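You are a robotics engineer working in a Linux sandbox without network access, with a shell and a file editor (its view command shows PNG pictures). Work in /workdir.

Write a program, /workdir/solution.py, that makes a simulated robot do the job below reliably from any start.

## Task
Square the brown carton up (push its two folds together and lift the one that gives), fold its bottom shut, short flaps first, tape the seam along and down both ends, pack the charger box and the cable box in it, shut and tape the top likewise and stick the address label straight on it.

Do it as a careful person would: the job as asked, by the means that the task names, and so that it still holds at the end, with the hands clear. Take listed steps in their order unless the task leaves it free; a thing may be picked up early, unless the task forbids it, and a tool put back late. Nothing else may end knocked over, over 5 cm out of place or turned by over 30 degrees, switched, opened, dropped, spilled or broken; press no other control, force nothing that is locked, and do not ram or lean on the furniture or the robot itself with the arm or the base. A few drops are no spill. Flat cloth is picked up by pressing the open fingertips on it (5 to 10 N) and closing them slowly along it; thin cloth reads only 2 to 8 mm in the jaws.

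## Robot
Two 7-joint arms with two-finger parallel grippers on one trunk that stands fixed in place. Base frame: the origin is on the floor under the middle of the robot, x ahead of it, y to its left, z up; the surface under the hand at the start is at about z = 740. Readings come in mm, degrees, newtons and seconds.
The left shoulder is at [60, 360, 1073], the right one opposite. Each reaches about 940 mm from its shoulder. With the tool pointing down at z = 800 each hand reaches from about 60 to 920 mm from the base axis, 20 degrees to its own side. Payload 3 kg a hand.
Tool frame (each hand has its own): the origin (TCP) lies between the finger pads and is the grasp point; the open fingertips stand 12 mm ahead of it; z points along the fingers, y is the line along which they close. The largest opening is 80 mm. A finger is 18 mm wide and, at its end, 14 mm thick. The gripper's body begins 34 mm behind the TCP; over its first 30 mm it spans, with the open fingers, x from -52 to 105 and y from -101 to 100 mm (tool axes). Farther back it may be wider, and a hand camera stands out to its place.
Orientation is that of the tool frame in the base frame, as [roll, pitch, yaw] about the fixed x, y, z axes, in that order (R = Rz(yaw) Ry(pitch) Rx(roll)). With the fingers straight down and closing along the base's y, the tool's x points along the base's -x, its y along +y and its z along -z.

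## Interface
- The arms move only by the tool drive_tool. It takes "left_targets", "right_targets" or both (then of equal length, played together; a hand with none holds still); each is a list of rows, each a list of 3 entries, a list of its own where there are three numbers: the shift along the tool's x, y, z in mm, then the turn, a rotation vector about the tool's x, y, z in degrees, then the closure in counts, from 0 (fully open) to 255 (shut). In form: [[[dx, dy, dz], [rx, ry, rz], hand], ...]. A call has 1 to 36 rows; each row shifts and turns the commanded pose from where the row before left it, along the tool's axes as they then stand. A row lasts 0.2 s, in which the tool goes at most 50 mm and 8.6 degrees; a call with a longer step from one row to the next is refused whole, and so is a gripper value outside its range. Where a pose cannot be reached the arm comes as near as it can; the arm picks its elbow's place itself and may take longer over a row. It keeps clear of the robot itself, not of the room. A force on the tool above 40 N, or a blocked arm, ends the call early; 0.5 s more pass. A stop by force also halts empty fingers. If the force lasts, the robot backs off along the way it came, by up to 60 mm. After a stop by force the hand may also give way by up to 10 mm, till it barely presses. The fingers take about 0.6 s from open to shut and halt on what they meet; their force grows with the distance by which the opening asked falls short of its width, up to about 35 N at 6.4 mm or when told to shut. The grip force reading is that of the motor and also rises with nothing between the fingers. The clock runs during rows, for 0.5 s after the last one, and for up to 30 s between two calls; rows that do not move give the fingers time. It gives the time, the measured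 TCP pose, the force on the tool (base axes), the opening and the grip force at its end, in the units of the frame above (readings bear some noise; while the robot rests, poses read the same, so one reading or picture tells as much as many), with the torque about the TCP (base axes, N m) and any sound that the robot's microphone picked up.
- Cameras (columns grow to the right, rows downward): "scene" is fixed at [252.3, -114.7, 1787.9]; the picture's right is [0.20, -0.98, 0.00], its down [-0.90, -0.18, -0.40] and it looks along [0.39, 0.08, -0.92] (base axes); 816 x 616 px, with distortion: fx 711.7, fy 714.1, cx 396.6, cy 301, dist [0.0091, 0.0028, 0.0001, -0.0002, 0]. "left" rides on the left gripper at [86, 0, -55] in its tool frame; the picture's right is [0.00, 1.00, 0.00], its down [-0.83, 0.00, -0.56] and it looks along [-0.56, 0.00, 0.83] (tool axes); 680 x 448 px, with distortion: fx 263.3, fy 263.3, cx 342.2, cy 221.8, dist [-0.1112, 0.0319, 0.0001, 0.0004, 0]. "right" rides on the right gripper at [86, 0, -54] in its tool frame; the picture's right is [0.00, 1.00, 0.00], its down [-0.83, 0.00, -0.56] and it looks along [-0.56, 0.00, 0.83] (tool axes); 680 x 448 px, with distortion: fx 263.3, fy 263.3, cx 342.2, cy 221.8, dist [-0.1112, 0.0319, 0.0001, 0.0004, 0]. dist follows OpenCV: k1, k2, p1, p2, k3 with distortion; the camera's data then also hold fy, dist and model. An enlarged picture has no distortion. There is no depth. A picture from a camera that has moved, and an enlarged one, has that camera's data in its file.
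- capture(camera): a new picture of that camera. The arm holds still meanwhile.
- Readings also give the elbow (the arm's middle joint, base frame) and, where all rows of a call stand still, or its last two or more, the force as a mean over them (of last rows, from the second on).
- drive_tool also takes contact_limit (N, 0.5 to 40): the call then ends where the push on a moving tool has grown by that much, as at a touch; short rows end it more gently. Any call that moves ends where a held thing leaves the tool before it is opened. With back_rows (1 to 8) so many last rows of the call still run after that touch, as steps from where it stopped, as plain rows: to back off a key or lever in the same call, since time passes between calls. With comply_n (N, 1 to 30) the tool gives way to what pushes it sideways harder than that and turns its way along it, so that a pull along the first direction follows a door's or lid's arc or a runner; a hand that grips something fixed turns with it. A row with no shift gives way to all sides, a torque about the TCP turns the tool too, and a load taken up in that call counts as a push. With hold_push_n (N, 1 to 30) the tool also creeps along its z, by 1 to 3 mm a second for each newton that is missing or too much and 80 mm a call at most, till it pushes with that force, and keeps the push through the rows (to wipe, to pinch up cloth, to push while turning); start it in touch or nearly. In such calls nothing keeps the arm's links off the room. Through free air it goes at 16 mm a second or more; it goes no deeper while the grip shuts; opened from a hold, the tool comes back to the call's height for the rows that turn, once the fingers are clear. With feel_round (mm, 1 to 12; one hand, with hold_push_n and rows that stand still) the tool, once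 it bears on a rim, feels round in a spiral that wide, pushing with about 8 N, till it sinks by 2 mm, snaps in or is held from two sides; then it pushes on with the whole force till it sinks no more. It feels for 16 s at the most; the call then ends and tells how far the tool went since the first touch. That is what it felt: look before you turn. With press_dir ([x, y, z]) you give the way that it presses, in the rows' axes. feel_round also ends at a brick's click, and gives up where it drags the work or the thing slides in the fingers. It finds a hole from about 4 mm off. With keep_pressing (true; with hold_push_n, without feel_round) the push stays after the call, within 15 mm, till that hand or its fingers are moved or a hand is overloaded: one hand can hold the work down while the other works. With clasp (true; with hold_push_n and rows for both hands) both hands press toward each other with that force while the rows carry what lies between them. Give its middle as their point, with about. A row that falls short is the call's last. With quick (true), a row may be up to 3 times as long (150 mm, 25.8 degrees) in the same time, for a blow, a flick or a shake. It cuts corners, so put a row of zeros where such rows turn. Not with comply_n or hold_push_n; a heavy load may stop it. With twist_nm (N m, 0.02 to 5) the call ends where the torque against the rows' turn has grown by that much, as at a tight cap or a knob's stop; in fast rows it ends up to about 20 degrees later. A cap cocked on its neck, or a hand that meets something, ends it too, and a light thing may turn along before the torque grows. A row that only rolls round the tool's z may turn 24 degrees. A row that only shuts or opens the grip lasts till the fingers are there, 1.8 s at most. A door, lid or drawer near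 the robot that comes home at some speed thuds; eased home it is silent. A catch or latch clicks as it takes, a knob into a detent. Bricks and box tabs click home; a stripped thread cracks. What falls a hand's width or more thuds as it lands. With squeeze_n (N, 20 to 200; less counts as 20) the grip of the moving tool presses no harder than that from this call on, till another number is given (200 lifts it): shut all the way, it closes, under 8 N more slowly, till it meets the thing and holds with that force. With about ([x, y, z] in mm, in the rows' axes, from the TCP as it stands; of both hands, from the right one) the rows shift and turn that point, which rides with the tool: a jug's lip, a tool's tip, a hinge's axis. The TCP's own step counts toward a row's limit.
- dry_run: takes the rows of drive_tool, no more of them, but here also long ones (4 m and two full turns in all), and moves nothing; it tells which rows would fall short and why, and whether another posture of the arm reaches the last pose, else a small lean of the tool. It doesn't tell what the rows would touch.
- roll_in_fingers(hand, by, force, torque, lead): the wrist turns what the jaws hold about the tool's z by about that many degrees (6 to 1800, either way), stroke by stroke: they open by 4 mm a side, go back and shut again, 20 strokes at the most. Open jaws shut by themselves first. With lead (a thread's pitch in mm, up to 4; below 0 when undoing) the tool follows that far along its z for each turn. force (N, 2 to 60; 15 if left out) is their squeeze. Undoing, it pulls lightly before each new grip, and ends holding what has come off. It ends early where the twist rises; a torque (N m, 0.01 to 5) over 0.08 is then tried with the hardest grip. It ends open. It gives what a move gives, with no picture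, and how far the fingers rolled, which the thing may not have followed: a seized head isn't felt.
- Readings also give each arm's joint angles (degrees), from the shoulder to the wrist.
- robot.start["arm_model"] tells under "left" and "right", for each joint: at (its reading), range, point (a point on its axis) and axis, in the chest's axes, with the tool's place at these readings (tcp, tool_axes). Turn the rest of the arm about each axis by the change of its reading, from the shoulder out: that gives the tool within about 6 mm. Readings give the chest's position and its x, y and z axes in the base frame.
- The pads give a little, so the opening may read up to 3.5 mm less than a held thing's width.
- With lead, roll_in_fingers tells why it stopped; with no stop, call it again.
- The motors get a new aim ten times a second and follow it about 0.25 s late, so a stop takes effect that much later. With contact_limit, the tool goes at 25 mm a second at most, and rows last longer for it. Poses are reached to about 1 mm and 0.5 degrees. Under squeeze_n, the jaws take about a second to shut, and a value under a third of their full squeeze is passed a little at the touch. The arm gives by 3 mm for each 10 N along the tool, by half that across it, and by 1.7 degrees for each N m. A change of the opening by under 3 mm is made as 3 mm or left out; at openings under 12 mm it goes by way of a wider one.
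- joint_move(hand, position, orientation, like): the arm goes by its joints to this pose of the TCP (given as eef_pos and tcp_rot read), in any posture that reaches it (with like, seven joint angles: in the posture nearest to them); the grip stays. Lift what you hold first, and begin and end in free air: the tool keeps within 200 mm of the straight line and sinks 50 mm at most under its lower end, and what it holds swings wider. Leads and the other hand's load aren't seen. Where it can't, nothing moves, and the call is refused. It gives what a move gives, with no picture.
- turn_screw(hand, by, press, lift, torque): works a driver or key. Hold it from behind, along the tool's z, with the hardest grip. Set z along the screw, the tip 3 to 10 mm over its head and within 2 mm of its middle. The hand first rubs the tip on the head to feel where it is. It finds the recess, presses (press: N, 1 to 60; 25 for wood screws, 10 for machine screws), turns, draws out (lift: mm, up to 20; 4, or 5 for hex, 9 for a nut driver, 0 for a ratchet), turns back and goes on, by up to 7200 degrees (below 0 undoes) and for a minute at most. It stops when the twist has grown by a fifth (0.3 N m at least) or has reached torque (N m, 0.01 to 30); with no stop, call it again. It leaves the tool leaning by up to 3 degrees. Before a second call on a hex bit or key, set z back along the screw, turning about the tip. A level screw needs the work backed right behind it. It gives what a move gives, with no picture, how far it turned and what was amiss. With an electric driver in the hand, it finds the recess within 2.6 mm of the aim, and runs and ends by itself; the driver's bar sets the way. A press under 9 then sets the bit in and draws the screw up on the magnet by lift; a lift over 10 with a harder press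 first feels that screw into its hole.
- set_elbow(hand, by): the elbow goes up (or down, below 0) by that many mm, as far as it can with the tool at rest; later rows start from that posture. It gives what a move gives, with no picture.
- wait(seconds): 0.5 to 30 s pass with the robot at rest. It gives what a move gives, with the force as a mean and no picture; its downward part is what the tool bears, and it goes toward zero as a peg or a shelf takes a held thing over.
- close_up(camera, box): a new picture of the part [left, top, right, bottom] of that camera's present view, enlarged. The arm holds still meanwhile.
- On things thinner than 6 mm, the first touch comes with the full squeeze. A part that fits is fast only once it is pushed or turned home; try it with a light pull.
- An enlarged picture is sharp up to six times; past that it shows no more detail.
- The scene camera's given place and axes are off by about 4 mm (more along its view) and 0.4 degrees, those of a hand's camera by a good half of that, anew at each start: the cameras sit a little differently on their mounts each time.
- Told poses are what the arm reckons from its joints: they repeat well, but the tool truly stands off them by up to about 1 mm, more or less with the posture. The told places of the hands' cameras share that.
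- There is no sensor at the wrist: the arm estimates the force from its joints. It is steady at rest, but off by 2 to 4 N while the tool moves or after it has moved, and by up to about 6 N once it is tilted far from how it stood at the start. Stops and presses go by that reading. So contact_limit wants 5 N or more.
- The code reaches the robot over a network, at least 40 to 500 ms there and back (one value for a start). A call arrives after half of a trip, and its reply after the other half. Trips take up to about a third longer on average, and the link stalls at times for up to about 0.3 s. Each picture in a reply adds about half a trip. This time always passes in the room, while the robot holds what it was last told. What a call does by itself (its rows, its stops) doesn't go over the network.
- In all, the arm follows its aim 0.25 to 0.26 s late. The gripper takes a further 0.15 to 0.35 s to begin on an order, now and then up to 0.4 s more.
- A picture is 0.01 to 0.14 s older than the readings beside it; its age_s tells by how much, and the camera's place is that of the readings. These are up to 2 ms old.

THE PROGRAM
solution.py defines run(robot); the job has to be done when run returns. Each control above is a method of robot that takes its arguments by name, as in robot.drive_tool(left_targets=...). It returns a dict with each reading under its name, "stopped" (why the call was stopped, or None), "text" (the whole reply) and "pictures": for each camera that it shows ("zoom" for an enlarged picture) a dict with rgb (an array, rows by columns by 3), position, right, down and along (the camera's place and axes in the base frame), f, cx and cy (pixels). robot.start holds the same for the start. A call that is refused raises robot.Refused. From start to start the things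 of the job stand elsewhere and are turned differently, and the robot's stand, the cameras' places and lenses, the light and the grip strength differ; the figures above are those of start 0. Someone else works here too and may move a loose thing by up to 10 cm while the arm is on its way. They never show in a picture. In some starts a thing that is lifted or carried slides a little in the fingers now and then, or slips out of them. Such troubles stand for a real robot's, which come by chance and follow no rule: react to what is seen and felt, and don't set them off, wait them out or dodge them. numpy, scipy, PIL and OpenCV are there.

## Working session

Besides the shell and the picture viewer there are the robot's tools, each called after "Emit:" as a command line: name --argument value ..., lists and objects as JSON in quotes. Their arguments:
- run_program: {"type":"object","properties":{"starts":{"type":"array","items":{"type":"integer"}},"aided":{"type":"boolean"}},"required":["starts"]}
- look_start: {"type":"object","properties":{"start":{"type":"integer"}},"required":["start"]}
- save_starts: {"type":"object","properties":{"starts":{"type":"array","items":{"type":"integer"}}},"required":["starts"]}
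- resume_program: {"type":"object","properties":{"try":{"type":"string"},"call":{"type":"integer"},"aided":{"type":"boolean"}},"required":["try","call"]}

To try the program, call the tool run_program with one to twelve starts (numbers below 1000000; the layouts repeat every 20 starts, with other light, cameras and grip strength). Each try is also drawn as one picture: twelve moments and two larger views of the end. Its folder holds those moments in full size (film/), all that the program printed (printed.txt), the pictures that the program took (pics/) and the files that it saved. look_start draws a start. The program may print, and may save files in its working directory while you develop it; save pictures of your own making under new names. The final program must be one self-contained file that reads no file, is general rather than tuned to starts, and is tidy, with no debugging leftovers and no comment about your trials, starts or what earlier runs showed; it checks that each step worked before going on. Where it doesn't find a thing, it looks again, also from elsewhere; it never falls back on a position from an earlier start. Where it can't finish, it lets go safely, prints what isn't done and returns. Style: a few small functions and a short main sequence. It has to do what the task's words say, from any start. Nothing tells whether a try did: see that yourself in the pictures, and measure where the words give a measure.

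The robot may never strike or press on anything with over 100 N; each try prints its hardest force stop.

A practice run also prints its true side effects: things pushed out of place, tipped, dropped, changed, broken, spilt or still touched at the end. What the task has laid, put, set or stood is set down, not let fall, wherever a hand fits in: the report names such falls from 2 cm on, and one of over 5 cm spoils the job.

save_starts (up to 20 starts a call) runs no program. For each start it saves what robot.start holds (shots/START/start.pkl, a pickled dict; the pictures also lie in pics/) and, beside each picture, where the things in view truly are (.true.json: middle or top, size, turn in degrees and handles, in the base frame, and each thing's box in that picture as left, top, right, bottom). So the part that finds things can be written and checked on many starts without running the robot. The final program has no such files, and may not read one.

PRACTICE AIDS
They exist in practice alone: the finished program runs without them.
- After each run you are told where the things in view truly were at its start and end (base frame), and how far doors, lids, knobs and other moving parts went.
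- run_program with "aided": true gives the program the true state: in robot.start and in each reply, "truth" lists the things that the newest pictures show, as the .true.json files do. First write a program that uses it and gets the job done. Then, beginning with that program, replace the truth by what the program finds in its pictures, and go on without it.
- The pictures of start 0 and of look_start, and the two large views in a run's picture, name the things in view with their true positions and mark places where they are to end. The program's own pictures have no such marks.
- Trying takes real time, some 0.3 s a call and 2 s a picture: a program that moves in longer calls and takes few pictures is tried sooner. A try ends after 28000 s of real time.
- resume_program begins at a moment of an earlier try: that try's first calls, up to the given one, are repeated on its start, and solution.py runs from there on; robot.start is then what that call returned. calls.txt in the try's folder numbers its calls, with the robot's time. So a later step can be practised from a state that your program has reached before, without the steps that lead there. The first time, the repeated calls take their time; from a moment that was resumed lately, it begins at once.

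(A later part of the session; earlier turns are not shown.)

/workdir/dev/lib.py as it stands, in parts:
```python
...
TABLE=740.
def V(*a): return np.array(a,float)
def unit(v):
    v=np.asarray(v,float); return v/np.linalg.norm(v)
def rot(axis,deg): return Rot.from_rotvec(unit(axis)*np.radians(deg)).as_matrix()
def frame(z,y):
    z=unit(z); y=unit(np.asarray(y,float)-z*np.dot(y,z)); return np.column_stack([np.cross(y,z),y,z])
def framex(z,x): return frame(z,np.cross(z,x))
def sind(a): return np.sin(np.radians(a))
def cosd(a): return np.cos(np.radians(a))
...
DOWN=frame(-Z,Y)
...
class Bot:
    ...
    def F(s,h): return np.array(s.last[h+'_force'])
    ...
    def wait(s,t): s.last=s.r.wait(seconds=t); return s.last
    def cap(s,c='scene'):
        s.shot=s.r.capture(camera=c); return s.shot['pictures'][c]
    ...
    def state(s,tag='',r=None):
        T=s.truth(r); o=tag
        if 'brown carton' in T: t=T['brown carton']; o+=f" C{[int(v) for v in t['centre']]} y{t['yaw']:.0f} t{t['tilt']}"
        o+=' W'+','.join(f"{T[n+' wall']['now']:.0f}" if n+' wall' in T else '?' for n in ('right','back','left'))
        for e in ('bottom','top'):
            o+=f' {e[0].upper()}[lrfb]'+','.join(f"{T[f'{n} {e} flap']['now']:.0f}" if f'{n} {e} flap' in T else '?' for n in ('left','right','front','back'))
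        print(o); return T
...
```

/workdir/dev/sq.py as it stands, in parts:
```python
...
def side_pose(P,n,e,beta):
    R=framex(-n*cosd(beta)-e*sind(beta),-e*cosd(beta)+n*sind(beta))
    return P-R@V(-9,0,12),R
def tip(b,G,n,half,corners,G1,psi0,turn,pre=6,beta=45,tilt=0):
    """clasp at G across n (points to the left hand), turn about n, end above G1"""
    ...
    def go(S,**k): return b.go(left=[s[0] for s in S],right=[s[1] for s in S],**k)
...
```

View /workdir/runs/018_start9/film.png

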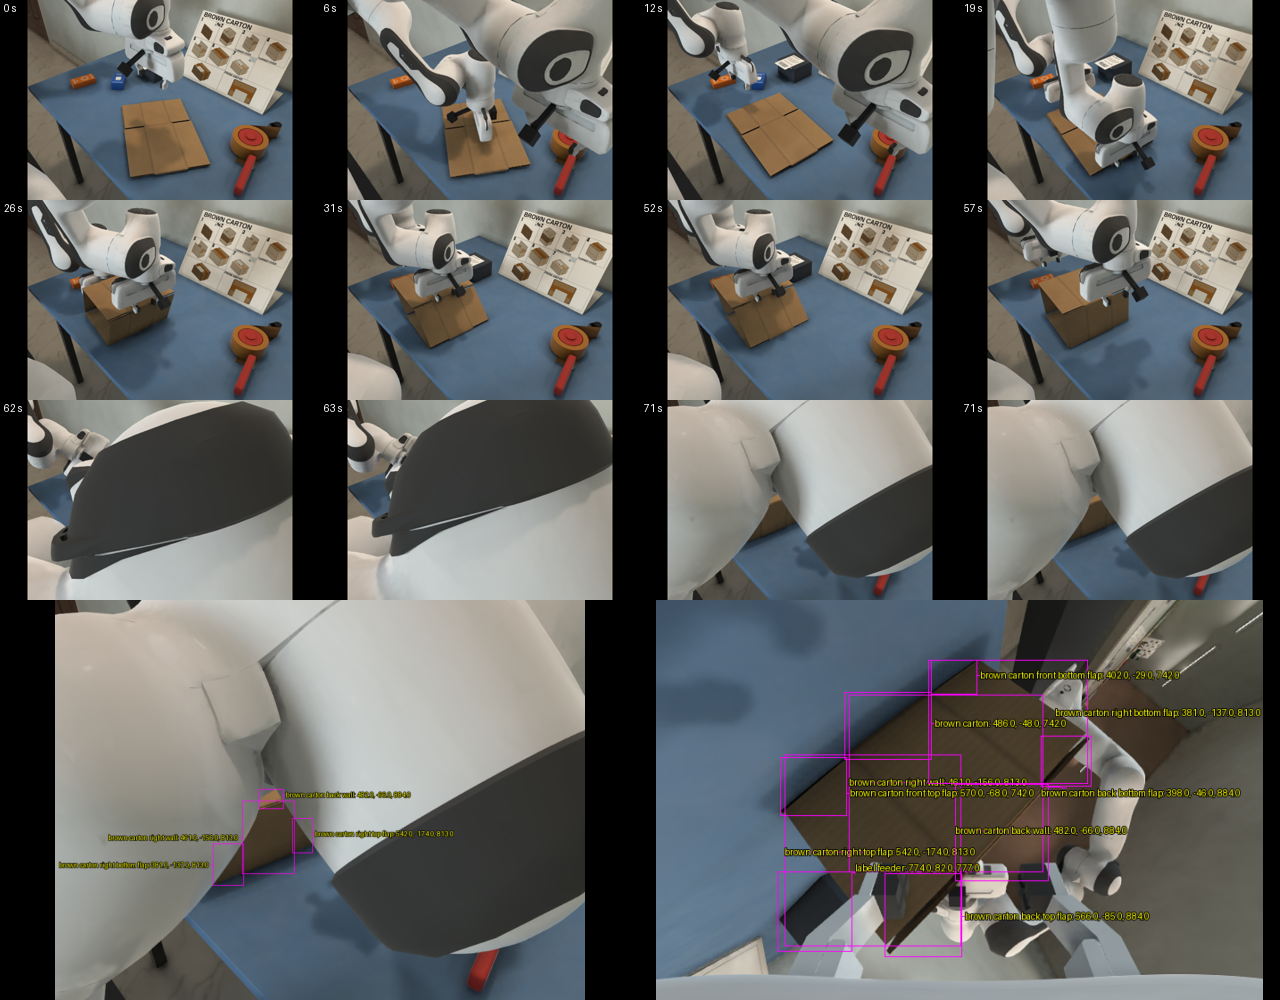

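```bash
cd /workdir; cat > dev/aik.py <<'E'
import numpy as np
RG=np.array([[-164,164],[-99,99],[-164,164],[6,174],[-164,164],[-33,179],[-209,119.]])
def Rz(a):
    c,s=np.cos(a),np.sin(a);o=np.zeros_like(a);return np.stack([c,-s,o,s,c,o,o,o,o+1],-1).reshape(a.shape+(3,3))
def Ry(a):
    c,s=np.cos(a),np.sin(a);o=np.zeros_like(a);return np.stack([c,o,s,o,o+1,o,-s,o,c],-1).reshape(a.shape+(3,3))
def allik(h,p,R,dq=1.5):
    """returns q (n,7), elbow (n,3), wrist (n,3)"""
    S=np.array([60,360 if h=='left' else -360,1073.]); sg=-1 if h=='left' else 1
    q7=np.radians(np.arange(-209,119.1,dq)); R6=R@Rz(q7); W=p-207*R[:,2]+88*R6[:,:,0]
    d=S-W; L=np.linalg.norm(d,axis=1); a=np.hypot(316,82.5); b=np.hypot(384,82.5)
    with np.errstate(invalid='ignore'):
        q4=np.pi-np.arccos((a*a+b*b-L*L)/(2*a*b))+np.arctan2(82.5,316)+np.arctan2(82.5,384)
        f=(np.swapaxes(Ry(q4),1,2)@np.array([-82.5,0,-316]))+np.array([82.5,0,-384])
        v=np.einsum('nji,nj->ni',R6,d); r=np.hypot(v[:,0],v[:,2]); ph=np.arctan2(-v[:,0],v[:,2]); out=[]
        for s in (1,-1):
            q6=ph+s*np.arccos(f[:,2]/r); q6=(q6+np.pi/2)%(2*np.pi)-np.pi/2
            v5=np.einsum('nij,nj->ni',Ry(q6),v); q5=np.arctan2(-v5[:,1]*np.sign(f[:,0]),v5[:,0]*np.sign(f[:,0]))
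            R3=R6@Ry(-q6)@Rz(-q5)@Ry(-q4); E=S+R3@np.array([82.5,0,316])
            for t in (1,-1):
                q2=t*np.arccos(R3[:,2,2]); q1=np.arctan2(t*R3[:,1,2],t*R3[:,0,2]); q3=np.arctan2(t*R3[:,2,1],-t*R3[:,2,0])
                out.append(np.hstack([np.degrees(np.stack([sg*q1,q2,sg*q3,q4,sg*q5,q6,q7],1)),E,W]))
    o=np.vstack(out); o=o[np.isfinite(o).all(1)]; q=o[:,:7]
    m=np.minimum(q-RG[:,0],RG[:,1]-q).min(1); k=m>0
    return q[k],m[k],o[k,7:10],o[k,10:]
def best(h,p,R,q5max=125,zmin=1100):
    q,m,E,W=allik(h,p,R); k=(abs(q[:,4])<q5max)&(E[:,2]>zmin)&(abs(q[:,0])<120)&(abs(q[:,2])<120)&(E[:,1]*(1 if h=='left' else -1)>130)
    if not k.any(): return -1,None,None
    i=np.argmax(np.where(k,m,-1)); return m[i],q[i],E[i]
if __name__=='__main__':
    from lib import *
    import kin
    for h,p in (('left',V(463.5,268.7,1055)),('right',V(566.6,-223,993.8))):
        R=rot(V(1,2,.5),30)@DOWN
        q,m,E,W=allik(h,p,R); print(len(q),max(np.linalg.norm(kin.fk(h,x)[0]-p) for x in q),best(h,p,R))
E
cd dev; python3 aik.py
```

```text
173 0.1392865979233418 (np.float64(53.575646162279426), array([-72.3,  43.7, 101.5, 120.4, -32.7, 102.6,  53.5]), array([ 199.8,  532.3, 1312.7]))
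126 0.12157634143067453 (np.float64(67.67237770052914), array([ 64.9,  30.4, -64.3, 106.3,  36.7,  91.7,  19. ]), array([ 208.1, -218.7, 1327.5]))
```

```bash
cd /workdir/dev; cat > t1.py <<'E'
from lib import *; from aik import *
exec(open('sq.py').read())
print('pinch')
for h,s in (('left',1),('right',-1)):
  for x in (400,450,500):
    for a in (0,20,40,60,90):
        d=V(cosd(a),-s*sind(a),0); o=[]
        for c in (1,-1):
            m,q,E=best(h,V(x,-60+s*80,884),frame(d,c*Z),q5max=164,zmin=950); o.append((round(m),q))
        print(h,x,a,*o)
E
python3 t1.py
```

```text
pinch
left 400 0 (29, array([ 112.7,   31.6,  -42.9,  145.3, -102.7,   67.3,   85. ])) (29, array([ 112.7,   31.6,  -42.9,  145.3, -102.7,   67.3,  -95. ]))
left 400 20 (21, array([ 107.5,   26.9,  -41.8,  153.2, -131.2,   72.8,   97. ])) (22, array([ 118.9,   33.2,  -51.2,  152.3, -128.4,   66.7,  -78.5]))
left 400 40 (18, array([-53.2,  81.2,  60. , 155.6, 146.4,  66.1,  22. ])) (18, array([ -53.2,   81.2,   60. ,  155.6,  146.4,   66.1, -158. ]))
left 400 60 (24, array([-55.6,  75. ,  65.5, 149.9, 134. ,  41.5,  40. ])) (24, array([ -55.6,   75. ,   65.5,  149.9,  134. ,   41.5, -140. ]))
left 400 90 (26, array([-52.1,  65.6,  68.9, 144.6,  85.2,  31.8,  92.5])) (29, array([-52.1,  65.6,  68.9, 144.6,  85.2,  31.8, -87.5]))
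left 450 0 (33, array([  99.6,   31.3,  -37.6,  141.3, -110.6,   68.1,   85. ])) (33, array([  99.6,   31.3,  -37.6,  141.3, -110.6,   68.1,  -95. ]))
left 450 20 (24, array([  91.5,   26.3,  -34.6,  149. , -140. ,   73.8,   95.5])) (26, array([ 106.2,   33. ,  -47.3,  147.9, -136.6,   67.8,  -78.5]))
left 450 40 (16, array([-53.7,  82.6,  63.1, 148.7, 147.7,  59. ,  23.5])) (16, array([ -53.7,   82.6,   63.1,  148.7,  147.7,   59. , -156.5]))
left 450 60 (30, array([-51.2,  68.7,  66.3, 143.7, 132. ,  41.8,  50.5])) (30, array([ -51.2,   68.7,   66.3,  143.7,  132. ,   41.8, -129.5]))
left 450 90 (19, array([-48.2,  62.6,  66.5, 137.9,  80.9,  36. , 100. ])) (36, array([-48.2,  62.6,  66.5, 137.9,  80.9,  36. , -80. ]))
left 500 0 (37, array([  77.2,   29.1,  -22.4,  137. , -120. ,   72.7,   82. ])) (38, array([  90.7,   33.1,  -35.6,  136.3, -116.6,   66.4,  -95. ]))
left 500 20 (19, array([  88.9,   30.9,  -38.4,  142.9, -144.8,   69.7,   98.5])) (20, array([  92.2,   32.4,  -41.2,  142.7, -144.1,   68.4,  -80. ]))
left 500 40 (15, array([-52.1,  82.5,  65.6, 141.3, 148.7,  53.4,  26.5])) (15, array([ -52.1,   82.5,   65.6,  141.3,  148.7,   53.4, -153.5]))
left 500 60 (35, array([-45.9,  62.7,  64.7, 137.2, 129.5,  42.9,  61. ])) (35, array([ -45.9,   62.7,   64.7,  137.2,  129.5,   42.9, -119. ]))
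left 500 90 (13, array([-42.1,  58.2,  61.6, 130.2,  79.5,  42.5, 106. ])) (44, array([ -4.6,  32.9,  22.7, 130.2, 100.5,  74.1, -74. ]))
right 400 0 (17, array([-30.9, -77.8, 110.8, 157.3, -99.8,  21. ,  67. ])) (17, array([ -30.9,  -77.8,  110.8,  157.3,  -99.8,   21. , -113. ]))
right 400 20 (14, array([ -28.1,  -83.4,  119.9,  160.2, -128.5,   34. ,   29.5])) (14, array([ -28.1,  -83.4,  119.9,  160.2, -128.5,   34. , -150.5]))
right 400 40 (9, array([ -89.1,   89.7,   55.6,  161.1,  132.1,   36.5, -198.5])) (12, array([-87.3,  86.5,  56.5, 161.6, 131.8,  39.1, -21.5]))
right 400 60 (12, array([-61.3,  36.9,  59.5, 162.2, 117. ,  62.8, 106. ])) (17, array([-84.4,  80.5,  67.1, 157.3, 111.4,  22.1, -53. ]))
right 400 90 (23, array([-49.7,  32.2,  48.9, 151. ,  81.1,  67.3,  80.5])) (23, array([-49.7,  32.2,  48.9, 151. ,  81.1,  67.3, -99.5]))
right 450 0 (18, array([ 112.7,   34.9,  -55.3,  155.6, -119. ,   63.9,   79. ])) (18, array([ 112.7,   34.9,  -55.3,  155.6, -119. ,   63.9, -101. ]))
right 450 20 (13, array([ -74.9,   86.2,   55. ,  160.8,  142.1,   69.6, -195.5])) (13, array([-73.7,  84.4,  55.4, 161. , 142.8,  70.9, -17. ]))
right 450 40 (12, array([-39.4,  27.1,  49.1, 162.5, 148.2,  79.9, 107.5])) (18, array([-79. ,  80.4,  62.4, 155.6, 134.8,  42.2, -30.5]))
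right 450 60 (19, array([-53.7,  34.8,  55.1, 155.2, 117.5,  63.6, 100. ])) (23, array([-77.4,  75.1,  69.3, 151. , 109.8,  26.2, -62. ]))
right 450 90 (31, array([-44.8,  34.6,  45.3, 143.2,  79.8,  67.8,  76. ])) (31, array([ -44.8,   34.6,   45.3,  143.2,   79.8,   67.8, -104. ]))
right 500 0 (24, array([  97.9,   33.2,  -49.7,  150.1, -127.1,   66.2,   80.5])) (24, array([  97.9,   33.2,  -49.7,  150.1, -127.1,   66.2,  -99.5]))
right 500 20 (12, array([ -72.4,   87.2,   59.9,  153.7,  146.4,   65.2, -197. ])) (16, array([-69.4,  81.7,  60.5, 154.3, 148.1,  68.4, -21.5]))
right 500 40 (16, array([-32.8,  27.1,  43.4, 154.9, 148.1,  76.3, 103. ])) (25, array([-71.7,  74.1,  65.3, 148.9, 136.3,  44. , -39.5]))
right 500 60 (26, array([-39.4,  30.4,  43.7, 148.2, 119.1,  67.9,  92.5])) (30, array([-70.3,  68.9,  69. , 144.3, 107.9,  31. , -71. ]))
right 500 90 (40, array([-12.5,  29.4,  14.3, 134.5,  88. ,  83.3,  73. ])) (40, array([ -12.5,   29.4,   14.3,  134.5,   88. ,   83.3, -107. ]))
```

```bash
cd /workdir/dev; cat > t1.py <<'E'
from lib import *; from aik import *
def side(P,n,e,beta):
    R=framex(-n*cosd(beta)-e*sind(beta),e*cosd(beta)-n*sind(beta))
    return P-R@V(9,0,12),R
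for beta in (0,20):
 for x,yc in ((480,-60),(480,0)):
  for h,s in (('left',1),('right',-1)):
    o=[]
    for psi in (-180,-135,-90,-45,0,45,90,135,180):
        m,q,E=best(h,*side(V(x,yc+s*90,870),s*Y,rot(Y,psi)@Z,beta),q5max=164,zmin=1100); o.append(f'{psi}:{m:.0f}/{q[4]:.0f},{q[6]:.0f}' if q is not None else f'{psi}:--')
    print(beta,x,yc,h,*o)
E
python3 t1.py; cat ../runs/018_start9/calls.txt | tr '\n' ';'
```

```text
0 480 -60 left -180:40/86,-167 -135:41/80,-121 -90:42/88,-77 -45:42/82,-32 0:41/85,12 45:40/82,56 90:18/84,102 135:10/127,-198 180:40/86,-167
0 480 -60 right -180:14/82,-196 -135:24/36,96 -90:38/82,74 -45:39/87,31 0:38/81,-14 45:36/80,-59 90:35/81,-104 135:36/88,-149 180:14/82,-196
0 480 0 left -180:37/86,-166 -135:38/80,-119 -90:39/86,-76 -45:39/81,-30 0:39/85,13 45:37/83,58 90:16/85,103 135:19/41,-190 180:37/86,-166
0 480 0 right -180:14/80,-196 -135:20/40,98 -90:39/80,74 -45:39/84,31 0:38/80,-14 45:37/86,-58 90:36/80,-104 135:36/84,-149 180:14/80,-196
20 480 -60 left -180:44/118,-166 -135:38/100,-138 -90:36/111,-104 -45:38/109,-54 0:38/82,22 45:45/81,72 90:7/79,112 135:14/48,-196 180:44/118,-166
20 480 -60 right -180:20/81,-190 -135:13/143,106 -90:28/81,88 -45:28/82,34 0:33/86,-22 45:42/79,-66 90:50/81,-106 135:51/80,-148 180:20/81,-190
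20 480 0 left -180:42/115,-166 -135:35/98,-134 -90:32/99,-98 -45:32/93,-46 0:34/86,22 45:43/86,68 90:10/81,109 135:20/38,-190 180:42/115,-166
20 480 0 right -180:20/78,-190 -135:12/145,108 -90:29/112,90 -45:32/96,44 0:34/81,-23 45:42/80,-70 90:50/85,-108 135:51/82,-149 180:20/78,-190
1 2.8 s drive_tool;2 4.6 s drive_tool;3 6.3 s drive_tool;4 8.9 s drive_tool;5 10.1 s drive_tool;6 11.8 s drive_tool;7 11.8 s capture;8 15.0 s drive_tool;9 16.4 s drive_tool;10 18.6 s drive_tool;11 20.9 s drive_tool;12 23.3 s drive_tool;13 25.7 s drive_tool;14 28.6 s drive_tool;15 31.0 s drive_tool;16 31.0 s capture;17 51.6 s wait;18 55.6 s drive_tool;19 57.2 s drive_tool;20 57.2 s capture;21 59.6 s drive_tool;22 60.4 s drive_tool;23 61.1 s drive_tool;24 62.3 s drive_tool;25 63.1 s drive_tool;26 63.1 s capture;27 68.3 s drive_tool;28 69.7 s drive_tool;29 70.7 s drive_tool;30 70.7 s capture;
```

```bash
cd /workdir; python3 - <<'E'
s=open('dev/sq.py').read()
s=s.replace("R=framex(-n*cosd(beta)-e*sind(beta),-e*cosd(beta)+n*sind(beta))\n    return P-R@V(-9,0,12),R","R=framex(-n*cosd(beta)-e*sind(beta),e*cosd(beta)-n*sind(beta))\n    return P-R@V(9,0,12),R").replace("beta=45","beta=15")
open('dev/sq.py','w').write(s)
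E
cat > dev/e4.py <<'E'
def run(robot):
    b=Bot(robot); b.quiet=True
    T=b.state('free'); t=T['brown carton']; th=T['left wall']['now']
    u=V(cosd(t['yaw']),sind(t['yaw']),0); M=V(*t['centre'][:2],TABLE); w=np.cross(Z,u)
    h=100; G=M+Z*h+u*(h-3)/np.tan(np.radians(th))-w*15
    corners=[w*(a+15)+Z*(z-h) for a in (-122,122) for z in (0,143)]
    tip(b,G,-u,103,corners,V(500,-60,0),-15,90,tilt=(90-th))
    b.cap(); b.state('stand',b.shot)
    b.go(left=(b.cmd['left'][0]+V(0,60,150),b.cmd['left'][1]),right=(b.cmd['right'][0]+V(0,-60,150),b.cmd['right'][1]))
    b.go(left=(V(500,200,1100),DOWN),right=(V(500,-350,1100),DOWN)); b.cap(); b.state('stand',b.shot)
    print(b.q('left'),b.q('right'))
E
cat dev/lib.py dev/sq.py dev/e4.py > solution.py
```

```text
(no output)
```

Emit:
resume_program --try "018_start9" --call 20 --aided true

```text
start 9: the program ran to its end; ended at 83 s after 13 calls; force stops 0; side effects: none; picture: runs/019_start9/film.png
truly, at the start (base frame, mm): brown carton middle [564.0, -154.0, 742.0], turned -123.0 degrees; charger box middle [603.0, 125.0, 758.0], turned 133.0 degrees; brown carton inside top [527.0, -130.0, 813.0], turned -123.0 degrees; cable box middle [490.0, 240.0, 753.0], turned -102.0 degrees; address label middle [748.0, 83.0, 815.0], turned -93.0 degrees; brown carton back wall middle [489.0, -271.0, 751.0], turned to 178.0 degrees (shut 90.0, open 0.0); brown carton back bottom flap middle [416.0, -225.0, 751.0], turned to 0.0 degrees (shut 90.0, open 0.0); brown carton right wall middle [473.0, -297.0, 744.0], turned to 2.0 degrees (shut 90.0, open 0.0); brown carton left wall middle [581.0, -128.0, 748.0], turned to 2.0 degrees (shut 90.0, open 0.0); brown carton right bottom flap middle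 [403.0, -252.0, 744.0], turned to -0.0 degrees (shut 90.0, open 0.0); brown carton front bottom flap middle [492.0, -107.0, 742.0], turned to 0.0 degrees (shut 90.0, open 0.0); brown carton back top flap middle [562.0, -318.0, 751.0], turned to 0.0 degrees (shut 90.0, open 0.0); brown carton left bottom flap middle [511.0, -84.0, 748.0], turned to 0.0 degrees (shut 90.0, open 0.0); brown carton right top flap middle [542.0, -341.0, 744.0], turned to -0.0 degrees (shut 90.0, open 0.0); brown carton front top flap middle [637.0, -200.0, 742.0], turned to 0.0 degrees (shut 90.0, open 0.0); brown carton left top flap middle [650.0, -173.0, 748.0], turned to 0.0 degrees (shut 90.0, open 0.0)
truly, at the end (base frame, mm): brown carton middle [396.0, -53.0, 861.0], turned -101.0 degrees; charger box middle [609.0, 139.0, 758.0], turned 119.0 degrees; brown carton inside top [466.0, -67.0, 906.0], turned -101.0 degrees; cable box middle [490.0, 240.0, 753.0], turned -102.0 degrees; address label middle [748.0, 83.0, 815.0], turned -93.0 degrees; brown carton left bottom flap middle [487.0, 42.0, 944.0], turned to 0.0 degrees (shut 90.0, open 0.0); brown carton right bottom flap middle [448.0, -158.0, 944.0], turned to 0.0 degrees (shut 90.0, open 0.0); brown carton left wall middle [487.0, 42.0, 861.0], turned to 97.6 degrees (shut 90.0, open 0.0); brown carton back bottom flap middle [539.0, -63.0, 948.0], turned to 0.0 degrees (shut 90.0, open 0.0); brown carton right wall middle [448.0, -158.0, 861.0], turned to 97.6 degrees (shut 90.0, open 0.0); brown carton front bottom flap middle [396.0, -53.0, 948.0], turned to 0.1 degrees (shut 90.0, open 0.0); brown carton back wall middle [539.0, -63.0, 861.0], turned to 82.4 degrees (shut 90.0, open 0.0); brown carton left top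 flap middle [487.0, 42.0, 779.0], turned to -0.0 degrees (shut 90.0, open 0.0); brown carton right top flap middle [448.0, -158.0, 779.0], turned to 0.0 degrees (shut 90.0, open 0.0); red tape gun middle [651.0, -476.0, 769.0], turned 14.0 degrees; brown carton back top flap middle [540.0, -63.0, 775.0], turned to -0.5 degrees (shut 90.0, open 0.0)
truly, parts that move: brown carton back wall turns from 90 (shut) to 0 (open) degrees: 178 at the start, 45 to 178 on the way, 82.4 at the end; brown carton back bottom flap turns from 90 (shut) to 0 (open) degrees: 0 at the start, 0 to 0 on the way, 0 at the end; brown carton right wall turns from 90 (shut) to 0 (open) degrees: 2 at the start, 2 to 135 on the way, 97.6 at the end; brown carton left wall turns from 90 (shut) to 0 (open) degrees: 2 at the start, 2 to 135 on the way, 97.6 at the end; brown carton right bottom flap turns from 90 (shut) to 0 (open) degrees: -0 at the start, -0 to -0 on the way, 0 at the end; brown carton front bottom flap turns from 90 (shut) to 0 (open) degrees: 0 at the start, 0 to 0.1 on the way, 0.1 at the end; brown carton back top flap turns from 90 (shut) to 0 (open) degrees: 0 at the start, -0.5 to 0.1 on the way, -0.5 at the end; brown carton left bottom flap turns from 90 (shut) to 0 (open) degrees: 0 at the start, 0 to 0 on the way, 0 at the end
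free C[490, -71, 742] y-98 t0 W92,88,92 B[lrfb]-0,0,?,0 T[lrfb]-0,0,0,0
open t64.4 L [494.8  60.6 834.4] e[0.1 0.7 0.3]/0.3 F[0.8 3.  0.5] o49.9 R [ 459.2 -191.8  835. ] e[-0.2 -0.3 -0.1]/0.4 F[ 0.4 -3.   0.9] o49.9
clasp t66.2 L [494.5  51.  834.5] e[2.  7.  0.4]/0.2 F[-1.4 16.5  2.1] o49.9 R [ 461.  -181.8  834.9] e[-0.6 -6.2 -0.2]/0.2 F[ -1.4 -16.3   1.1] o49.9
turned t70.7 L [512.3  56.4 882.6] e[ 2.7  5.9 -1. ]/0.5 F[ 0.3 13.2 -1.4] o50.2 R [ 479.5 -174.7  883.8] e[-0.2 -5.4  0.2]/0.5 F[-3.2 -9.8  4.1] o50.2
air C[397, -58, 869] y-102 t90 W101,79,101 B[lrfb]0,0,0,0 T[lrfb]-0,0,1,0
down t72.2 L [512.6  56.2 875. ] e[3.  5.7 0.4]/0.6 F[ 1.4 15.4  6.8] o49.6 R [ 479.5 -174.8  875.8] e[-0.2 -5.5  1.2]/0.6 F[ -2.4 -12.4   6.8] o50.6
stand C[396, -53, 861] y-101 t90 W98,82,98 B[lrfb]0,0,0,0 T[lrfb]-0,0,2,-0
stand C[396, -53, 861] y-101 t90 W98,82,98 B[lrfb]0,0,0,0 T[lrfb]-0,0,?,-0
[-22.5 -19.4  39.  130.3  13.   65.7   9.3] [ 16.1 -20.4 -13.6 135.1  -5.   64.9   5.1]
```

```bash
cd /workdir; cat >> dev/sq.py <<'E'
def standing(T):
    """centre (z of wall middle), u (left->right wall), v (front->back)"""
    t=T['brown carton']; u=V(cosd(t['yaw']),sind(t['yaw']),0)
    c=(V(*T['left wall']['centre'])+V(*T['right wall']['centre']))/2
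    v=V(*T['back wall']['centre'])-V(*t['centre']); v[2]=0
    return c,u,unit(v)
def flap_pt(hinge,out,a,r,off=3):
    return hinge+r*(Z*cosd(a)-out*sind(a))+off*(out*cosd(a)+Z*sind(a))
E
cat > dev/e4.py <<'E'
def run(robot):
    b=Bot(robot); b.quiet=True
    T=b.state('free'); c,u,v=standing(T); n=unit(np.cross(Z,v))
    def P(a,r=35,el=10,off=3):
        o=[]
        for s in (1,-1):
            out=s*n; R=framex(-out*cosd(el)-Z*sind(el),Z)
            o.append((flap_pt(c-s*u*100+Z*47,out,a,r,off)-R@V(-9,0,12),R))
        return o
    def go(S,**k): return b.go(left=[s[0] for s in S],right=[s[1] for s in S],**k)
    go([P(0,100,10,80)],gl=0,gr=0); go([P(0,35,10,20)],rest=2); f0=b.F('left'),b.F('right')
    a0=0
    for a in (10,20,35,50,70,92):
        go([P(x) for x in np.linspace(a0,a,5)[1:]],rest=2); a0=a
        b.cap(); b.state(f"{a} {b.F('left')-f0[0]} {b.F('right')-f0[1]}",b.shot)
    go([P(x) for x in np.linspace(a0,0,12)[1:]]+[P(0,35,10,30)],rest=2); b.cap(); b.state('rel',b.shot)
    b.wait(10); b.cap(); b.state('rel10',b.shot)
    go([P(x) for x in np.linspace(0,92,12)[1:]]); b.wait(20)
    go([P(x) for x in np.linspace(a0,0,12)[1:]]+[P(0,35,10,30)],rest=2); b.cap(); b.state('dwell20',b.shot)
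    b.wait(10); b.cap(); b.state('rel10',b.shot)
E
cat dev/lib.py dev/sq.py dev/e4.py > solution.py; tail -3 runs/019_start9/calls.txt
```

```text
31 76.9 s drive_tool
32 82.5 s drive_tool
33 82.5 s capture
```

Emit:
resume_program --try "019_start9" --call 33 --aided true

```text
start 9: the program ran to its end; ended at 151 s after 24 calls; force stops 0; side effects: none; picture: runs/020_start9/film.png
truly, at the start (base frame, mm): brown carton middle [564.0, -154.0, 742.0], turned -123.0 degrees; charger box middle [603.0, 125.0, 758.0], turned 133.0 degrees; brown carton inside top [527.0, -130.0, 813.0], turned -123.0 degrees; cable box middle [490.0, 240.0, 753.0], turned -102.0 degrees; address label middle [748.0, 83.0, 815.0], turned -93.0 degrees; brown carton back wall middle [489.0, -271.0, 751.0], turned to 178.0 degrees (shut 90.0, open 0.0); brown carton back bottom flap middle [416.0, -225.0, 751.0], turned to 0.0 degrees (shut 90.0, open 0.0); brown carton right wall middle [473.0, -297.0, 744.0], turned to 2.0 degrees (shut 90.0, open 0.0); brown carton left wall middle [581.0, -128.0, 748.0], turned to 2.0 degrees (shut 90.0, open 0.0); brown carton right bottom flap middle [403.0, -252.0, 744.0], turned to -0.0 degrees (shut 90.0, open 0.0); brown carton front bottom flap middle [492.0, -107.0, 742.0], turned to 0.0 degrees (shut 90.0, open 0.0); brown carton back top flap middle [562.0, -318.0, 751.0], turned to 0.0 degrees (shut 90.0, open 0.0); brown carton left bottom flap middle [511.0, -84.0, 748.0], turned to 0.0 degrees (shut 90.0, open 0.0); brown carton right top flap middle [542.0, -341.0, 744.0], turned to -0.0 degrees (shut 90.0, open 0.0); brown carton front top flap middle [637.0, -200.0, 742.0], turned to 0.0 degrees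 (shut 90.0, open 0.0); brown carton left top flap middle [650.0, -173.0, 748.0], turned to 0.0 degrees (shut 90.0, open 0.0)
truly, at the end (base frame, mm): brown carton middle [397.0, -47.0, 861.0], turned -101.0 degrees; charger box middle [609.0, 139.0, 758.0], turned 119.0 degrees; cable box middle [490.0, 240.0, 753.0], turned -102.0 degrees; address label middle [748.0, 83.0, 815.0], turned -93.0 degrees; brown carton left bottom flap middle [484.0, 15.0, 931.0], turned to 50.6 degrees (shut 90.0, open 0.0); brown carton right bottom flap middle [453.0, -129.0, 930.0], turned to 53.1 degrees (shut 90.0, open 0.0); brown carton right wall middle [449.0, -158.0, 861.0], turned to 92.2 degrees (shut 90.0, open 0.0); brown carton left wall middle [488.0, 42.0, 861.0], turned to 92.2 degrees (shut 90.0, open 0.0); brown carton front bottom flap middle [397.0, -46.0, 948.0], turned to -1.5 degrees (shut 90.0, open 0.0); brown carton back bottom flap middle [540.0, -69.0, 948.0], turned to -1.5 degrees (shut 90.0, open 0.0); brown carton right top flap middle [449.0, -158.0, 779.0], turned to 0.0 degrees (shut 90.0, open 0.0); brown carton left top flap middle [488.0, 42.0, 779.0], turned to -0.0 degrees (shut 90.0, open 0.0); brown carton back wall middle [539.0, -68.0, 861.0], turned to 87.8 degrees (shut 90.0, open 0.0); brown carton front top flap middle [398.0, -47.0, 775.0], turned to 0.6 degrees (shut 90.0, open 0.0); label feeder middle [774.0, 82.0, 777.0], turned -93.0 degrees; red tape gun middle [651.0, -476.0, 769.0], turned 14.0 degrees
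truly, parts that move: brown carton back wall turns from 90 (shut) to 0 (open) degrees: 178 at the start, 79.3 to 178 on the way, 87.8 at the end; brown carton back bottom flap turns from 90 (shut) to 0 (open) degrees: 0 at the start, -3.5 to 0 on the way, -1.5 at the end; brown carton right wall turns from 90 (shut) to 0 (open) degrees: 2 at the start, 2 to 100.7 on the way, 92.2 at the end; brown carton left wall turns from 90 (shut) to 0 (open) degrees: 2 at the start, 2 to 100.7 on the way, 92.2 at the end; brown carton right bottom flap turns from 90 (shut) to 0 (open) degrees: -0 at the start, -0 to 90.3 on the way, 53.1 at the end; brown carton front bottom flap turns from 90 (shut) to 0 (open) degrees: 0 at the start, -3.4 to 0.1 on the way, -1.5 at the end; brown carton back top flap turns from 90 (shut) to 0 (open) degrees: 0 at the start, -0.5 to 0.7 on the way, 0.7 at the end; brown carton left bottom flap turns from 90 (shut) to 0 (open) degrees: 0 at the start, 0 to 86.4 on the way, 50.6 at the end
free C[396, -53, 861] y-101 t90 W98,82,98 B[lrfb]0,0,0,0 T[lrfb]-0,0,?,-0
10 [ 0.   4.3 -1.9] [-0.8 -5.2 -0.6] C[396, -53, 862] y-102 t90 W97,83,97 B[lrfb]10,10,0,0 T[lrfb]-0,0,2,-0
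20 [ 2.   7.7 -0.3] [-1.9 -8.3  0.2] C[396, -52, 862] y-102 t90 W97,83,97 B[lrfb]18,16,0,0 T[lrfb]-0,0,1,-0
35 [0.7 9.2 2.9] [-0.9 -8.5  2.1] C[397, -52, 862] y-102 t90 W97,83,97 B[lrfb]31,30,-1,-1 T[lrfb]-0,0,1,0
50 [-0.3  9.1  4.4] [  0.5 -10.6   4. ] C[397, -51, 861] y-102 t90 W97,83,97 B[lrfb]45,45,-3,-4 T[lrfb]-0,0,1,0
70 [1.8 2.5 7.1] [ 0.6 -5.   7.9] C[398, -47, 861] y-101 t90 W94,86,94 B[lrfb]66,65,-2,-2 T[lrfb]-0,0,1,1
92 [-0.4  1.2  3.3] [ 0.1 -1.6  5.2] C[398, -46, 861] y-101 t90 W93,87,93 B[lrfb]86,89,-2,-2 T[lrfb]-0,0,1,1
rel C[398, -46, 861] y-101 t90 W92,88,92 B[lrfb]43,45,-2,-2 T[lrfb]-0,0,1,1
rel10 C[398, -46, 861] y-101 t90 W92,88,92 B[lrfb]43,45,-2,-2 T[lrfb]-0,0,1,1
dwell20 C[397, -47, 861] y-101 t90 W92,88,92 B[lrfb]51,53,-2,-2 T[lrfb]-0,0,1,1
rel10 C[397, -47, 861] y-101 t90 W92,88,92 B[lrfb]51,53,-2,-2 T[lrfb]-0,0,1,1
```

```bash
cd /workdir; cat > dev/e4.py <<'E'
import time
def run(robot):
    b=Bot(robot); b.quiet=True
    T=b.state('free'); c,u,v=standing(T); n=unit(np.cross(Z,v))
    def P(a,r=35,el=10,off=3):
        o=[]
        for s in (1,-1):
            out=s*n; R=framex(-out*cosd(el)-Z*sind(el),Z)
            o.append((flap_pt(c-s*u*100+Z*47,out,a,r,off)-R@V(-9,0,12),R))
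        return o
    def go(S,**k): return b.go(left=[s[0] for s in S],right=[s[1] for s in S],**k)
    for n30 in (1,2,4):
        go([P(x) for x in np.linspace(0,96,12)[1:]]); t0=time.time()
        for i in range(n30): b.wait(30)
        b.cap(); b.state(f'held {time.time()-t0:.0f} {b.F("left")}',b.shot)
        go([P(x) for x in np.linspace(96,0,12)[1:]]+[P(0,35,10,30)],rest=2); b.cap(); b.state(f'dwell{n30}',b.shot)
    b.wait(30); b.cap(); b.state('rel30',b.shot)
E
cat dev/lib.py dev/sq.py dev/e4.py > solution.py; tail -3 runs/020_start9/calls.txt
```

```text
55 140.6 s capture
56 151.2 s wait
57 151.3 s capture
```

Emit:
resume_program --try "020_start9" --call 57 --aided true

```text
start 9: the program ran to its end; ended at 415 s after 21 calls; force stops 0; side effects: none; picture: runs/021_start9/film.png
truly, at the start (base frame, mm): brown carton middle [564.0, -154.0, 742.0], turned -123.0 degrees; charger box middle [603.0, 125.0, 758.0], turned 133.0 degrees; brown carton inside top [527.0, -130.0, 813.0], turned -123.0 degrees; cable box middle [490.0, 240.0, 753.0], turned -102.0 degrees; address label middle [748.0, 83.0, 815.0], turned -93.0 degrees; brown carton back wall middle [489.0, -271.0, 751.0], turned to 178.0 degrees (shut 90.0, open 0.0); brown carton back bottom flap middle [416.0, -225.0, 751.0], turned to 0.0 degrees (shut 90.0, open 0.0); brown carton right wall middle [473.0, -297.0, 744.0], turned to 2.0 degrees (shut 90.0, open 0.0); brown carton left wall middle [581.0, -128.0, 748.0], turned to 2.0 degrees (shut 90.0, open 0.0); brown carton right bottom flap middle [403.0, -252.0, 744.0], turned to -0.0 degrees (shut 90.0, open 0.0); brown carton front bottom flap middle [492.0, -107.0, 742.0], turned to 0.0 degrees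 (shut 90.0, open 0.0); brown carton back top flap middle [562.0, -318.0, 751.0], turned to 0.0 degrees (shut 90.0, open 0.0); brown carton left bottom flap middle [511.0, -84.0, 748.0], turned to 0.0 degrees (shut 90.0, open 0.0); brown carton right top flap middle [542.0, -341.0, 744.0], turned to -0.0 degrees (shut 90.0, open 0.0); brown carton front top flap middle [637.0, -200.0, 742.0], turned to 0.0 degrees (shut 90.0, open 0.0); brown carton left top flap middle [650.0, -173.0, 748.0], turned to 0.0 degrees (shut 90.0, open 0.0)
truly, at the end (base frame, mm): brown carton middle [398.0, -46.0, 861.0], turned -101.0 degrees; charger box middle [609.0, 139.0, 758.0], turned 119.0 degrees; brown carton inside top [468.0, -60.0, 906.0], turned -101.0 degrees; cable box middle [490.0, 240.0, 753.0], turned -102.0 degrees; address label middle [748.0, 83.0, 815.0], turned -93.0 degrees; brown carton left bottom flap middle [483.0, 14.0, 929.0], turned to 54.7 degrees (shut 90.0, open 0.0); brown carton right bottom flap middle [454.0, -129.0, 929.0], turned to 53.8 degrees (shut 90.0, open 0.0); brown carton left wall middle [488.0, 43.0, 861.0], turned to 91.9 degrees (shut 90.0, open 0.0); brown carton right wall middle [450.0, -157.0, 861.0], turned to 91.9 degrees (shut 90.0, open 0.0); brown carton back bottom flap middle [540.0, -69.0, 948.0], turned to -1.2 degrees (shut 90.0, open 0.0); brown carton front bottom flap middle [397.0, -46.0, 948.0], turned to -1.2 degrees (shut 90.0, open 0.0); brown carton left top flap middle [488.0, 43.0, 779.0], turned to -0.0 degrees (shut 90.0, open 0.0); brown carton right top flap middle [449.0, -157.0, 779.0], turned to 0.0 degrees (shut 90.0, open 0.0); brown carton back wall middle [540.0, -69.0, 861.0], turned to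 88.1 degrees (shut 90.0, open 0.0); brown carton back top flap middle [539.0, -69.0, 775.0], turned to 0.5 degrees (shut 90.0, open 0.0); brown carton front top flap middle [398.0, -46.0, 775.0], turned to 0.5 degrees (shut 90.0, open 0.0)
truly, parts that move: brown carton back wall turns from 90 (shut) to 0 (open) degrees: 178 at the start, 82.4 to 178 on the way, 88.1 at the end; brown carton back bottom flap turns from 90 (shut) to 0 (open) degrees: 0 at the start, -3.5 to 0 on the way, -1.2 at the end; brown carton right wall turns from 90 (shut) to 0 (open) degrees: 2 at the start, 2 to 97.6 on the way, 91.9 at the end; brown carton left wall turns from 90 (shut) to 0 (open) degrees: 2 at the start, 2 to 97.6 on the way, 91.9 at the end; brown carton right bottom flap turns from 90 (shut) to 0 (open) degrees: -0 at the start, -0 to 91.3 on the way, 53.8 at the end; brown carton front bottom flap turns from 90 (shut) to 0 (open) degrees: 0 at the start, -3.4 to 0.1 on the way, -1.2 at the end; brown carton back top flap turns from 90 (shut) to 0 (open) degrees: 0 at the start, -0.5 to 0.7 on the way, 0.5 at the end; brown carton left bottom flap turns from 90 (shut) to 0 (open) degrees: 0 at the start, 0 to 92.7 on the way, 54.7 at the end
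free C[397, -47, 861] y-101 t90 W92,88,92 B[lrfb]51,53,-2,-2 T[lrfb]-0,0,1,1
held 39 [0.4 2.7 4. ] C[397, -47, 861] y-101 t90 W92,88,92 B[lrfb]92,91,-1,-1 T[lrfb]-0,0,1,1
dwell1 C[397, -47, 861] y-101 t90 W92,88,92 B[lrfb]54,53,-1,-1 T[lrfb]-0,0,1,1
held 80 [-1.4  3.9  3.4] C[398, -46, 861] y-101 t90 W92,88,92 B[lrfb]93,90,-1,-1 T[lrfb]-0,0,1,1
dwell2 C[398, -46, 861] y-101 t90 W92,88,92 B[lrfb]55,53,-1,-1 T[lrfb]-0,0,1,1
held 175 [-1.6  2.8  6.4] C[398, -46, 861] y-101 t90 W92,88,92 B[lrfb]92,91,-1,-1 T[lrfb]-0,0,0,0
dwell4 C[398, -46, 861] y-101 t90 W92,88,92 B[lrfb]55,54,-1,-1 T[lrfb]-0,0,0,0
rel30 C[398, -46, 861] y-101 t90 W92,88,92 B[lrfb]55,54,-1,-1 T[lrfb]-0,0,0,0
```

```bash
cd /workdir
cat > dev/e4.py <<'E'
def run(robot):
    b=Bot(robot); b.quiet=True
    T=b.state('free'); c,u,v=standing(T)
    def P(a,r=40,el=45,off=3):
        o=[]
        for s in (-1,1):
            out=s*v; R=framex(-out*cosd(el)-Z*sind(el),out)
            o.append((flap_pt(c+s*v*70+Z*50.5,out,a,r,off)-R@V(9 if a>el else -9,0,12),R))
        return o
    def go(S,**k): return b.go(left=[s[0] for s in S],right=[s[1] for s in S],**k)
    b.go(left=(V(450,150,1100),framex(-Z,-Y-X)),right=(V(520,-250,1100),framex(-Z,Y+X)))
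    b.go(left=(V(350,50,1080),framex(-Z,-X)),right=(V(600,-200,1080),framex(-Z,X)))
    go([P(0,100,45,50)],gl=0,gr=0); go([P(0,50,45,12)],rest=2); f0=b.F('left'),b.F('right'); print(b.q('left'),b.q('right'))
    a0=0
    for a in (10,20,35,50,70,90):
        r=go([P(x,np.interp(x,[0,44,46,90],[50,50,40,40])) for x in np.linspace(a0,a,5)[1:]],rest=2); a0=a
        b.cap(); b.state(f"{a} {b.F('left')-f0[0]} {b.F('right')-f0[1]}",b.shot)
        if r['stopped']: return
    go([P(x) for x in np.linspace(a0,0,8)[1:]]+[P(0,50,45,30)],rest=2); b.cap(); b.state('rel',b.shot)
E
cat dev/lib.py dev/sq.py dev/e4.py > solution.py
```

```text
(no output)
```

Emit:
resume_program --try "020_start9" --call 57 --aided true

```text
start 9: the program ran to its end; ended at 159 s after 8 calls; force stops 0; side effects: none; picture: runs/022_start9/film.png
truly, at the start (base frame, mm): brown carton middle [564.0, -154.0, 742.0], turned -123.0 degrees; charger box middle [603.0, 125.0, 758.0], turned 133.0 degrees; brown carton inside top [527.0, -130.0, 813.0], turned -123.0 degrees; cable box middle [490.0, 240.0, 753.0], turned -102.0 degrees; address label middle [748.0, 83.0, 815.0], turned -93.0 degrees; brown carton back wall middle [489.0, -271.0, 751.0], turned to 178.0 degrees (shut 90.0, open 0.0); brown carton back bottom flap middle [416.0, -225.0, 751.0], turned to 0.0 degrees (shut 90.0, open 0.0); brown carton right wall middle [473.0, -297.0, 744.0], turned to 2.0 degrees (shut 90.0, open 0.0); brown carton left wall middle [581.0, -128.0, 748.0], turned to 2.0 degrees (shut 90.0, open 0.0); brown carton right bottom flap middle [403.0, -252.0, 744.0], turned to -0.0 degrees (shut 90.0, open 0.0); brown carton front bottom flap middle [492.0, -107.0, 742.0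], turned to 0.0 degrees (shut 90.0, open 0.0); brown carton back top flap middle [562.0, -318.0, 751.0], turned to 0.0 degrees (shut 90.0, open 0.0); brown carton left bottom flap middle [511.0, -84.0, 748.0], turned to 0.0 degrees (shut 90.0, open 0.0); brown carton right top flap middle [542.0, -341.0, 744.0], turned to -0.0 degrees (shut 90.0, open 0.0); brown carton front top flap middle [637.0, -200.0, 742.0], turned to 0.0 degrees (shut 90.0, open 0.0); brown carton left top flap middle [650.0, -173.0, 748.0], turned to 0.0 degrees (shut 90.0, open 0.0)
truly, at the end (base frame, mm): brown carton middle [397.0, -47.0, 861.0], turned -101.0 degrees; brown carton inside top [468.0, -60.0, 906.0], turned -101.0 degrees; cable box middle [490.0, 240.0, 753.0], turned -102.0 degrees; address label middle [748.0, 83.0, 815.0], turned -93.0 degrees; brown carton left bottom flap middle [484.0, 15.0, 931.0], turned to 50.6 degrees (shut 90.0, open 0.0); brown carton front bottom flap middle [397.0, -46.0, 948.0], turned to -1.5 degrees (shut 90.0, open 0.0); brown carton back bottom flap middle [540.0, -69.0, 948.0], turned to -1.5 degrees (shut 90.0, open 0.0); brown carton right bottom flap middle [453.0, -129.0, 930.0], turned to 53.1 degrees (shut 90.0, open 0.0); brown carton left wall middle [488.0, 42.0, 861.0], turned to 92.2 degrees (shut 90.0, open 0.0); brown carton right wall middle [449.0, -158.0, 861.0], turned to 92.2 degrees (shut 90.0, open 0.0); brown carton back wall middle [539.0, -68.0, 861.0], turned to 87.8 degrees (shut 90.0, open 0.0); brown carton left top flap middle [488.0, 42.0, 779.0], turned to -0.0 degrees (shut 90.0, open 0.0); brown carton right top flap middle [449.0, -158.0, 779.0], turned to 0.0 degrees (shut 90.0, open 0.0); brown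 carton front top flap middle [398.0, -47.0, 775.0], turned to 0.6 degrees (shut 90.0, open 0.0); brown carton back top flap middle [539.0, -68.0, 775.0], turned to 0.7 degrees (shut 90.0, open 0.0); red tape gun middle [651.0, -476.0, 769.0], turned 14.0 degrees
truly, parts that move: brown carton back wall turns from 90 (shut) to 0 (open) degrees: 178 at the start, 87.8 to 178 on the way, 87.8 at the end; brown carton back bottom flap turns from 90 (shut) to 0 (open) degrees: 0 at the start, -1.5 to 0 on the way, -1.5 at the end; brown carton right wall turns from 90 (shut) to 0 (open) degrees: 2 at the start, 2 to 92.2 on the way, 92.2 at the end; brown carton left wall turns from 90 (shut) to 0 (open) degrees: 2 at the start, 2 to 92.2 on the way, 92.2 at the end; brown carton right bottom flap turns from 90 (shut) to 0 (open) degrees: -0 at the start, -0 to 53.1 on the way, 53.1 at the end; brown carton front bottom flap turns from 90 (shut) to 0 (open) degrees: 0 at the start, -1.5 to 0 on the way, -1.5 at the end; brown carton back top flap turns from 90 (shut) to 0 (open) degrees: 0 at the start, 0 to 0.7 on the way, 0.7 at the end; brown carton left bottom flap turns from 90 (shut) to 0 (open) degrees: 0 at the start, 0 to 50.6 on the way, 50.6 at the end
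free C[397, -47, 861] y-101 t90 W92,88,92 B[lrfb]51,53,-2,-2 T[lrfb]-0,0,1,?
   !! right hand out of reach, approached as far as the arm can: row 3 (row 3: joint 2, 7 at its end (1 is at the shoulder); short by 6.0 mm and 3.0 degrees)
   !! left hand out of reach, approached as far as the arm can: row 1 (row 1: the arm would meet the other arm; short by 13.0 mm and 4.0 degrees) | right hand out of reach, approached as far as the arm can: row 1 (row 1: joint 2, 7 at its end (1 is at the shoulder); short by 23.0 mm and 7.0 degrees)
   !! left hand out of reach, approached as far as the arm can: row 1 (row 1: the arm would meet the other arm; short by 19.0 mm and 5.0 degrees) | right hand out of reach, approached as far as the arm can: row 1 (row 1: joint 2, 7 at its end (1 is at the shoulder); short by 27.0 mm and 7.0 degrees) | stopped in row 1 (left hand): the arm was blocked (arm near the other arm); the commanded pose is now t
[-11.1 -32.8  45.7 139.5  23.4  63.8  40.7] [-100.9  -98.6   55.7  115.2   82.2  125.2  118.7]
   !! left hand out of reach, approached as far as the arm can: row 1 (row 1: the arm would meet the other arm; short by 26.0 mm and 7.0 degrees) | right hand out of reach, approached as far as the arm can: row 1 (row 1: joint 2, 7 at its end (1 is at the shoulder); short by 27.0 mm and 7.0 degrees)
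10 [-0.1  0.  -0.1] [ 0.6 -0.1 -0.2] C[397, -47, 861] y-101 t90 W92,88,92 B[lrfb]51,53,-2,-2 T[lrfb]-0,0,1,1
   !! left hand out of reach, approached as far as the arm can: row 1 (row 1: the arm would meet the other arm; short by 19.0 mm and 5.0 degrees) | right hand out of reach, approached as far as the arm can: row 1 (row 1: joint 2, 7 at its end (1 is at the shoulder); short by 27.0 mm and 7.0 degrees) | stopped in row 1 (left hand): the arm was blocked (arm near the other arm); the commanded pose is now t
20 [-0.1  0.  -0.1] [ 0.6 -0.1 -0.2] C[397, -47, 861] y-101 t90 W92,88,92 B[lrfb]51,53,-2,-2 T[lrfb]-0,0,1,1
```

```bash
cd /workdir; sed -i 's/R6=R@Rz(q7)/R6=R@Rz(-sg*q7)/' dev/aik.py
sed -i 's/b.go(left=(V(450,150,1100),framex(-Z,-Y-X)),right=(V(520,-250,1100),framex(-Z,Y+X)))/b.go(left=(V(450,150,1100),DOWN),right=(V(520,-250,1100),DOWN)); b.go(right=(V(560,-250,1100),framex(-Z,-Y)))/' dev/e4.py; cat dev/lib.py dev/sq.py dev/e4.py > solution.py
```

```text
(no output)
```

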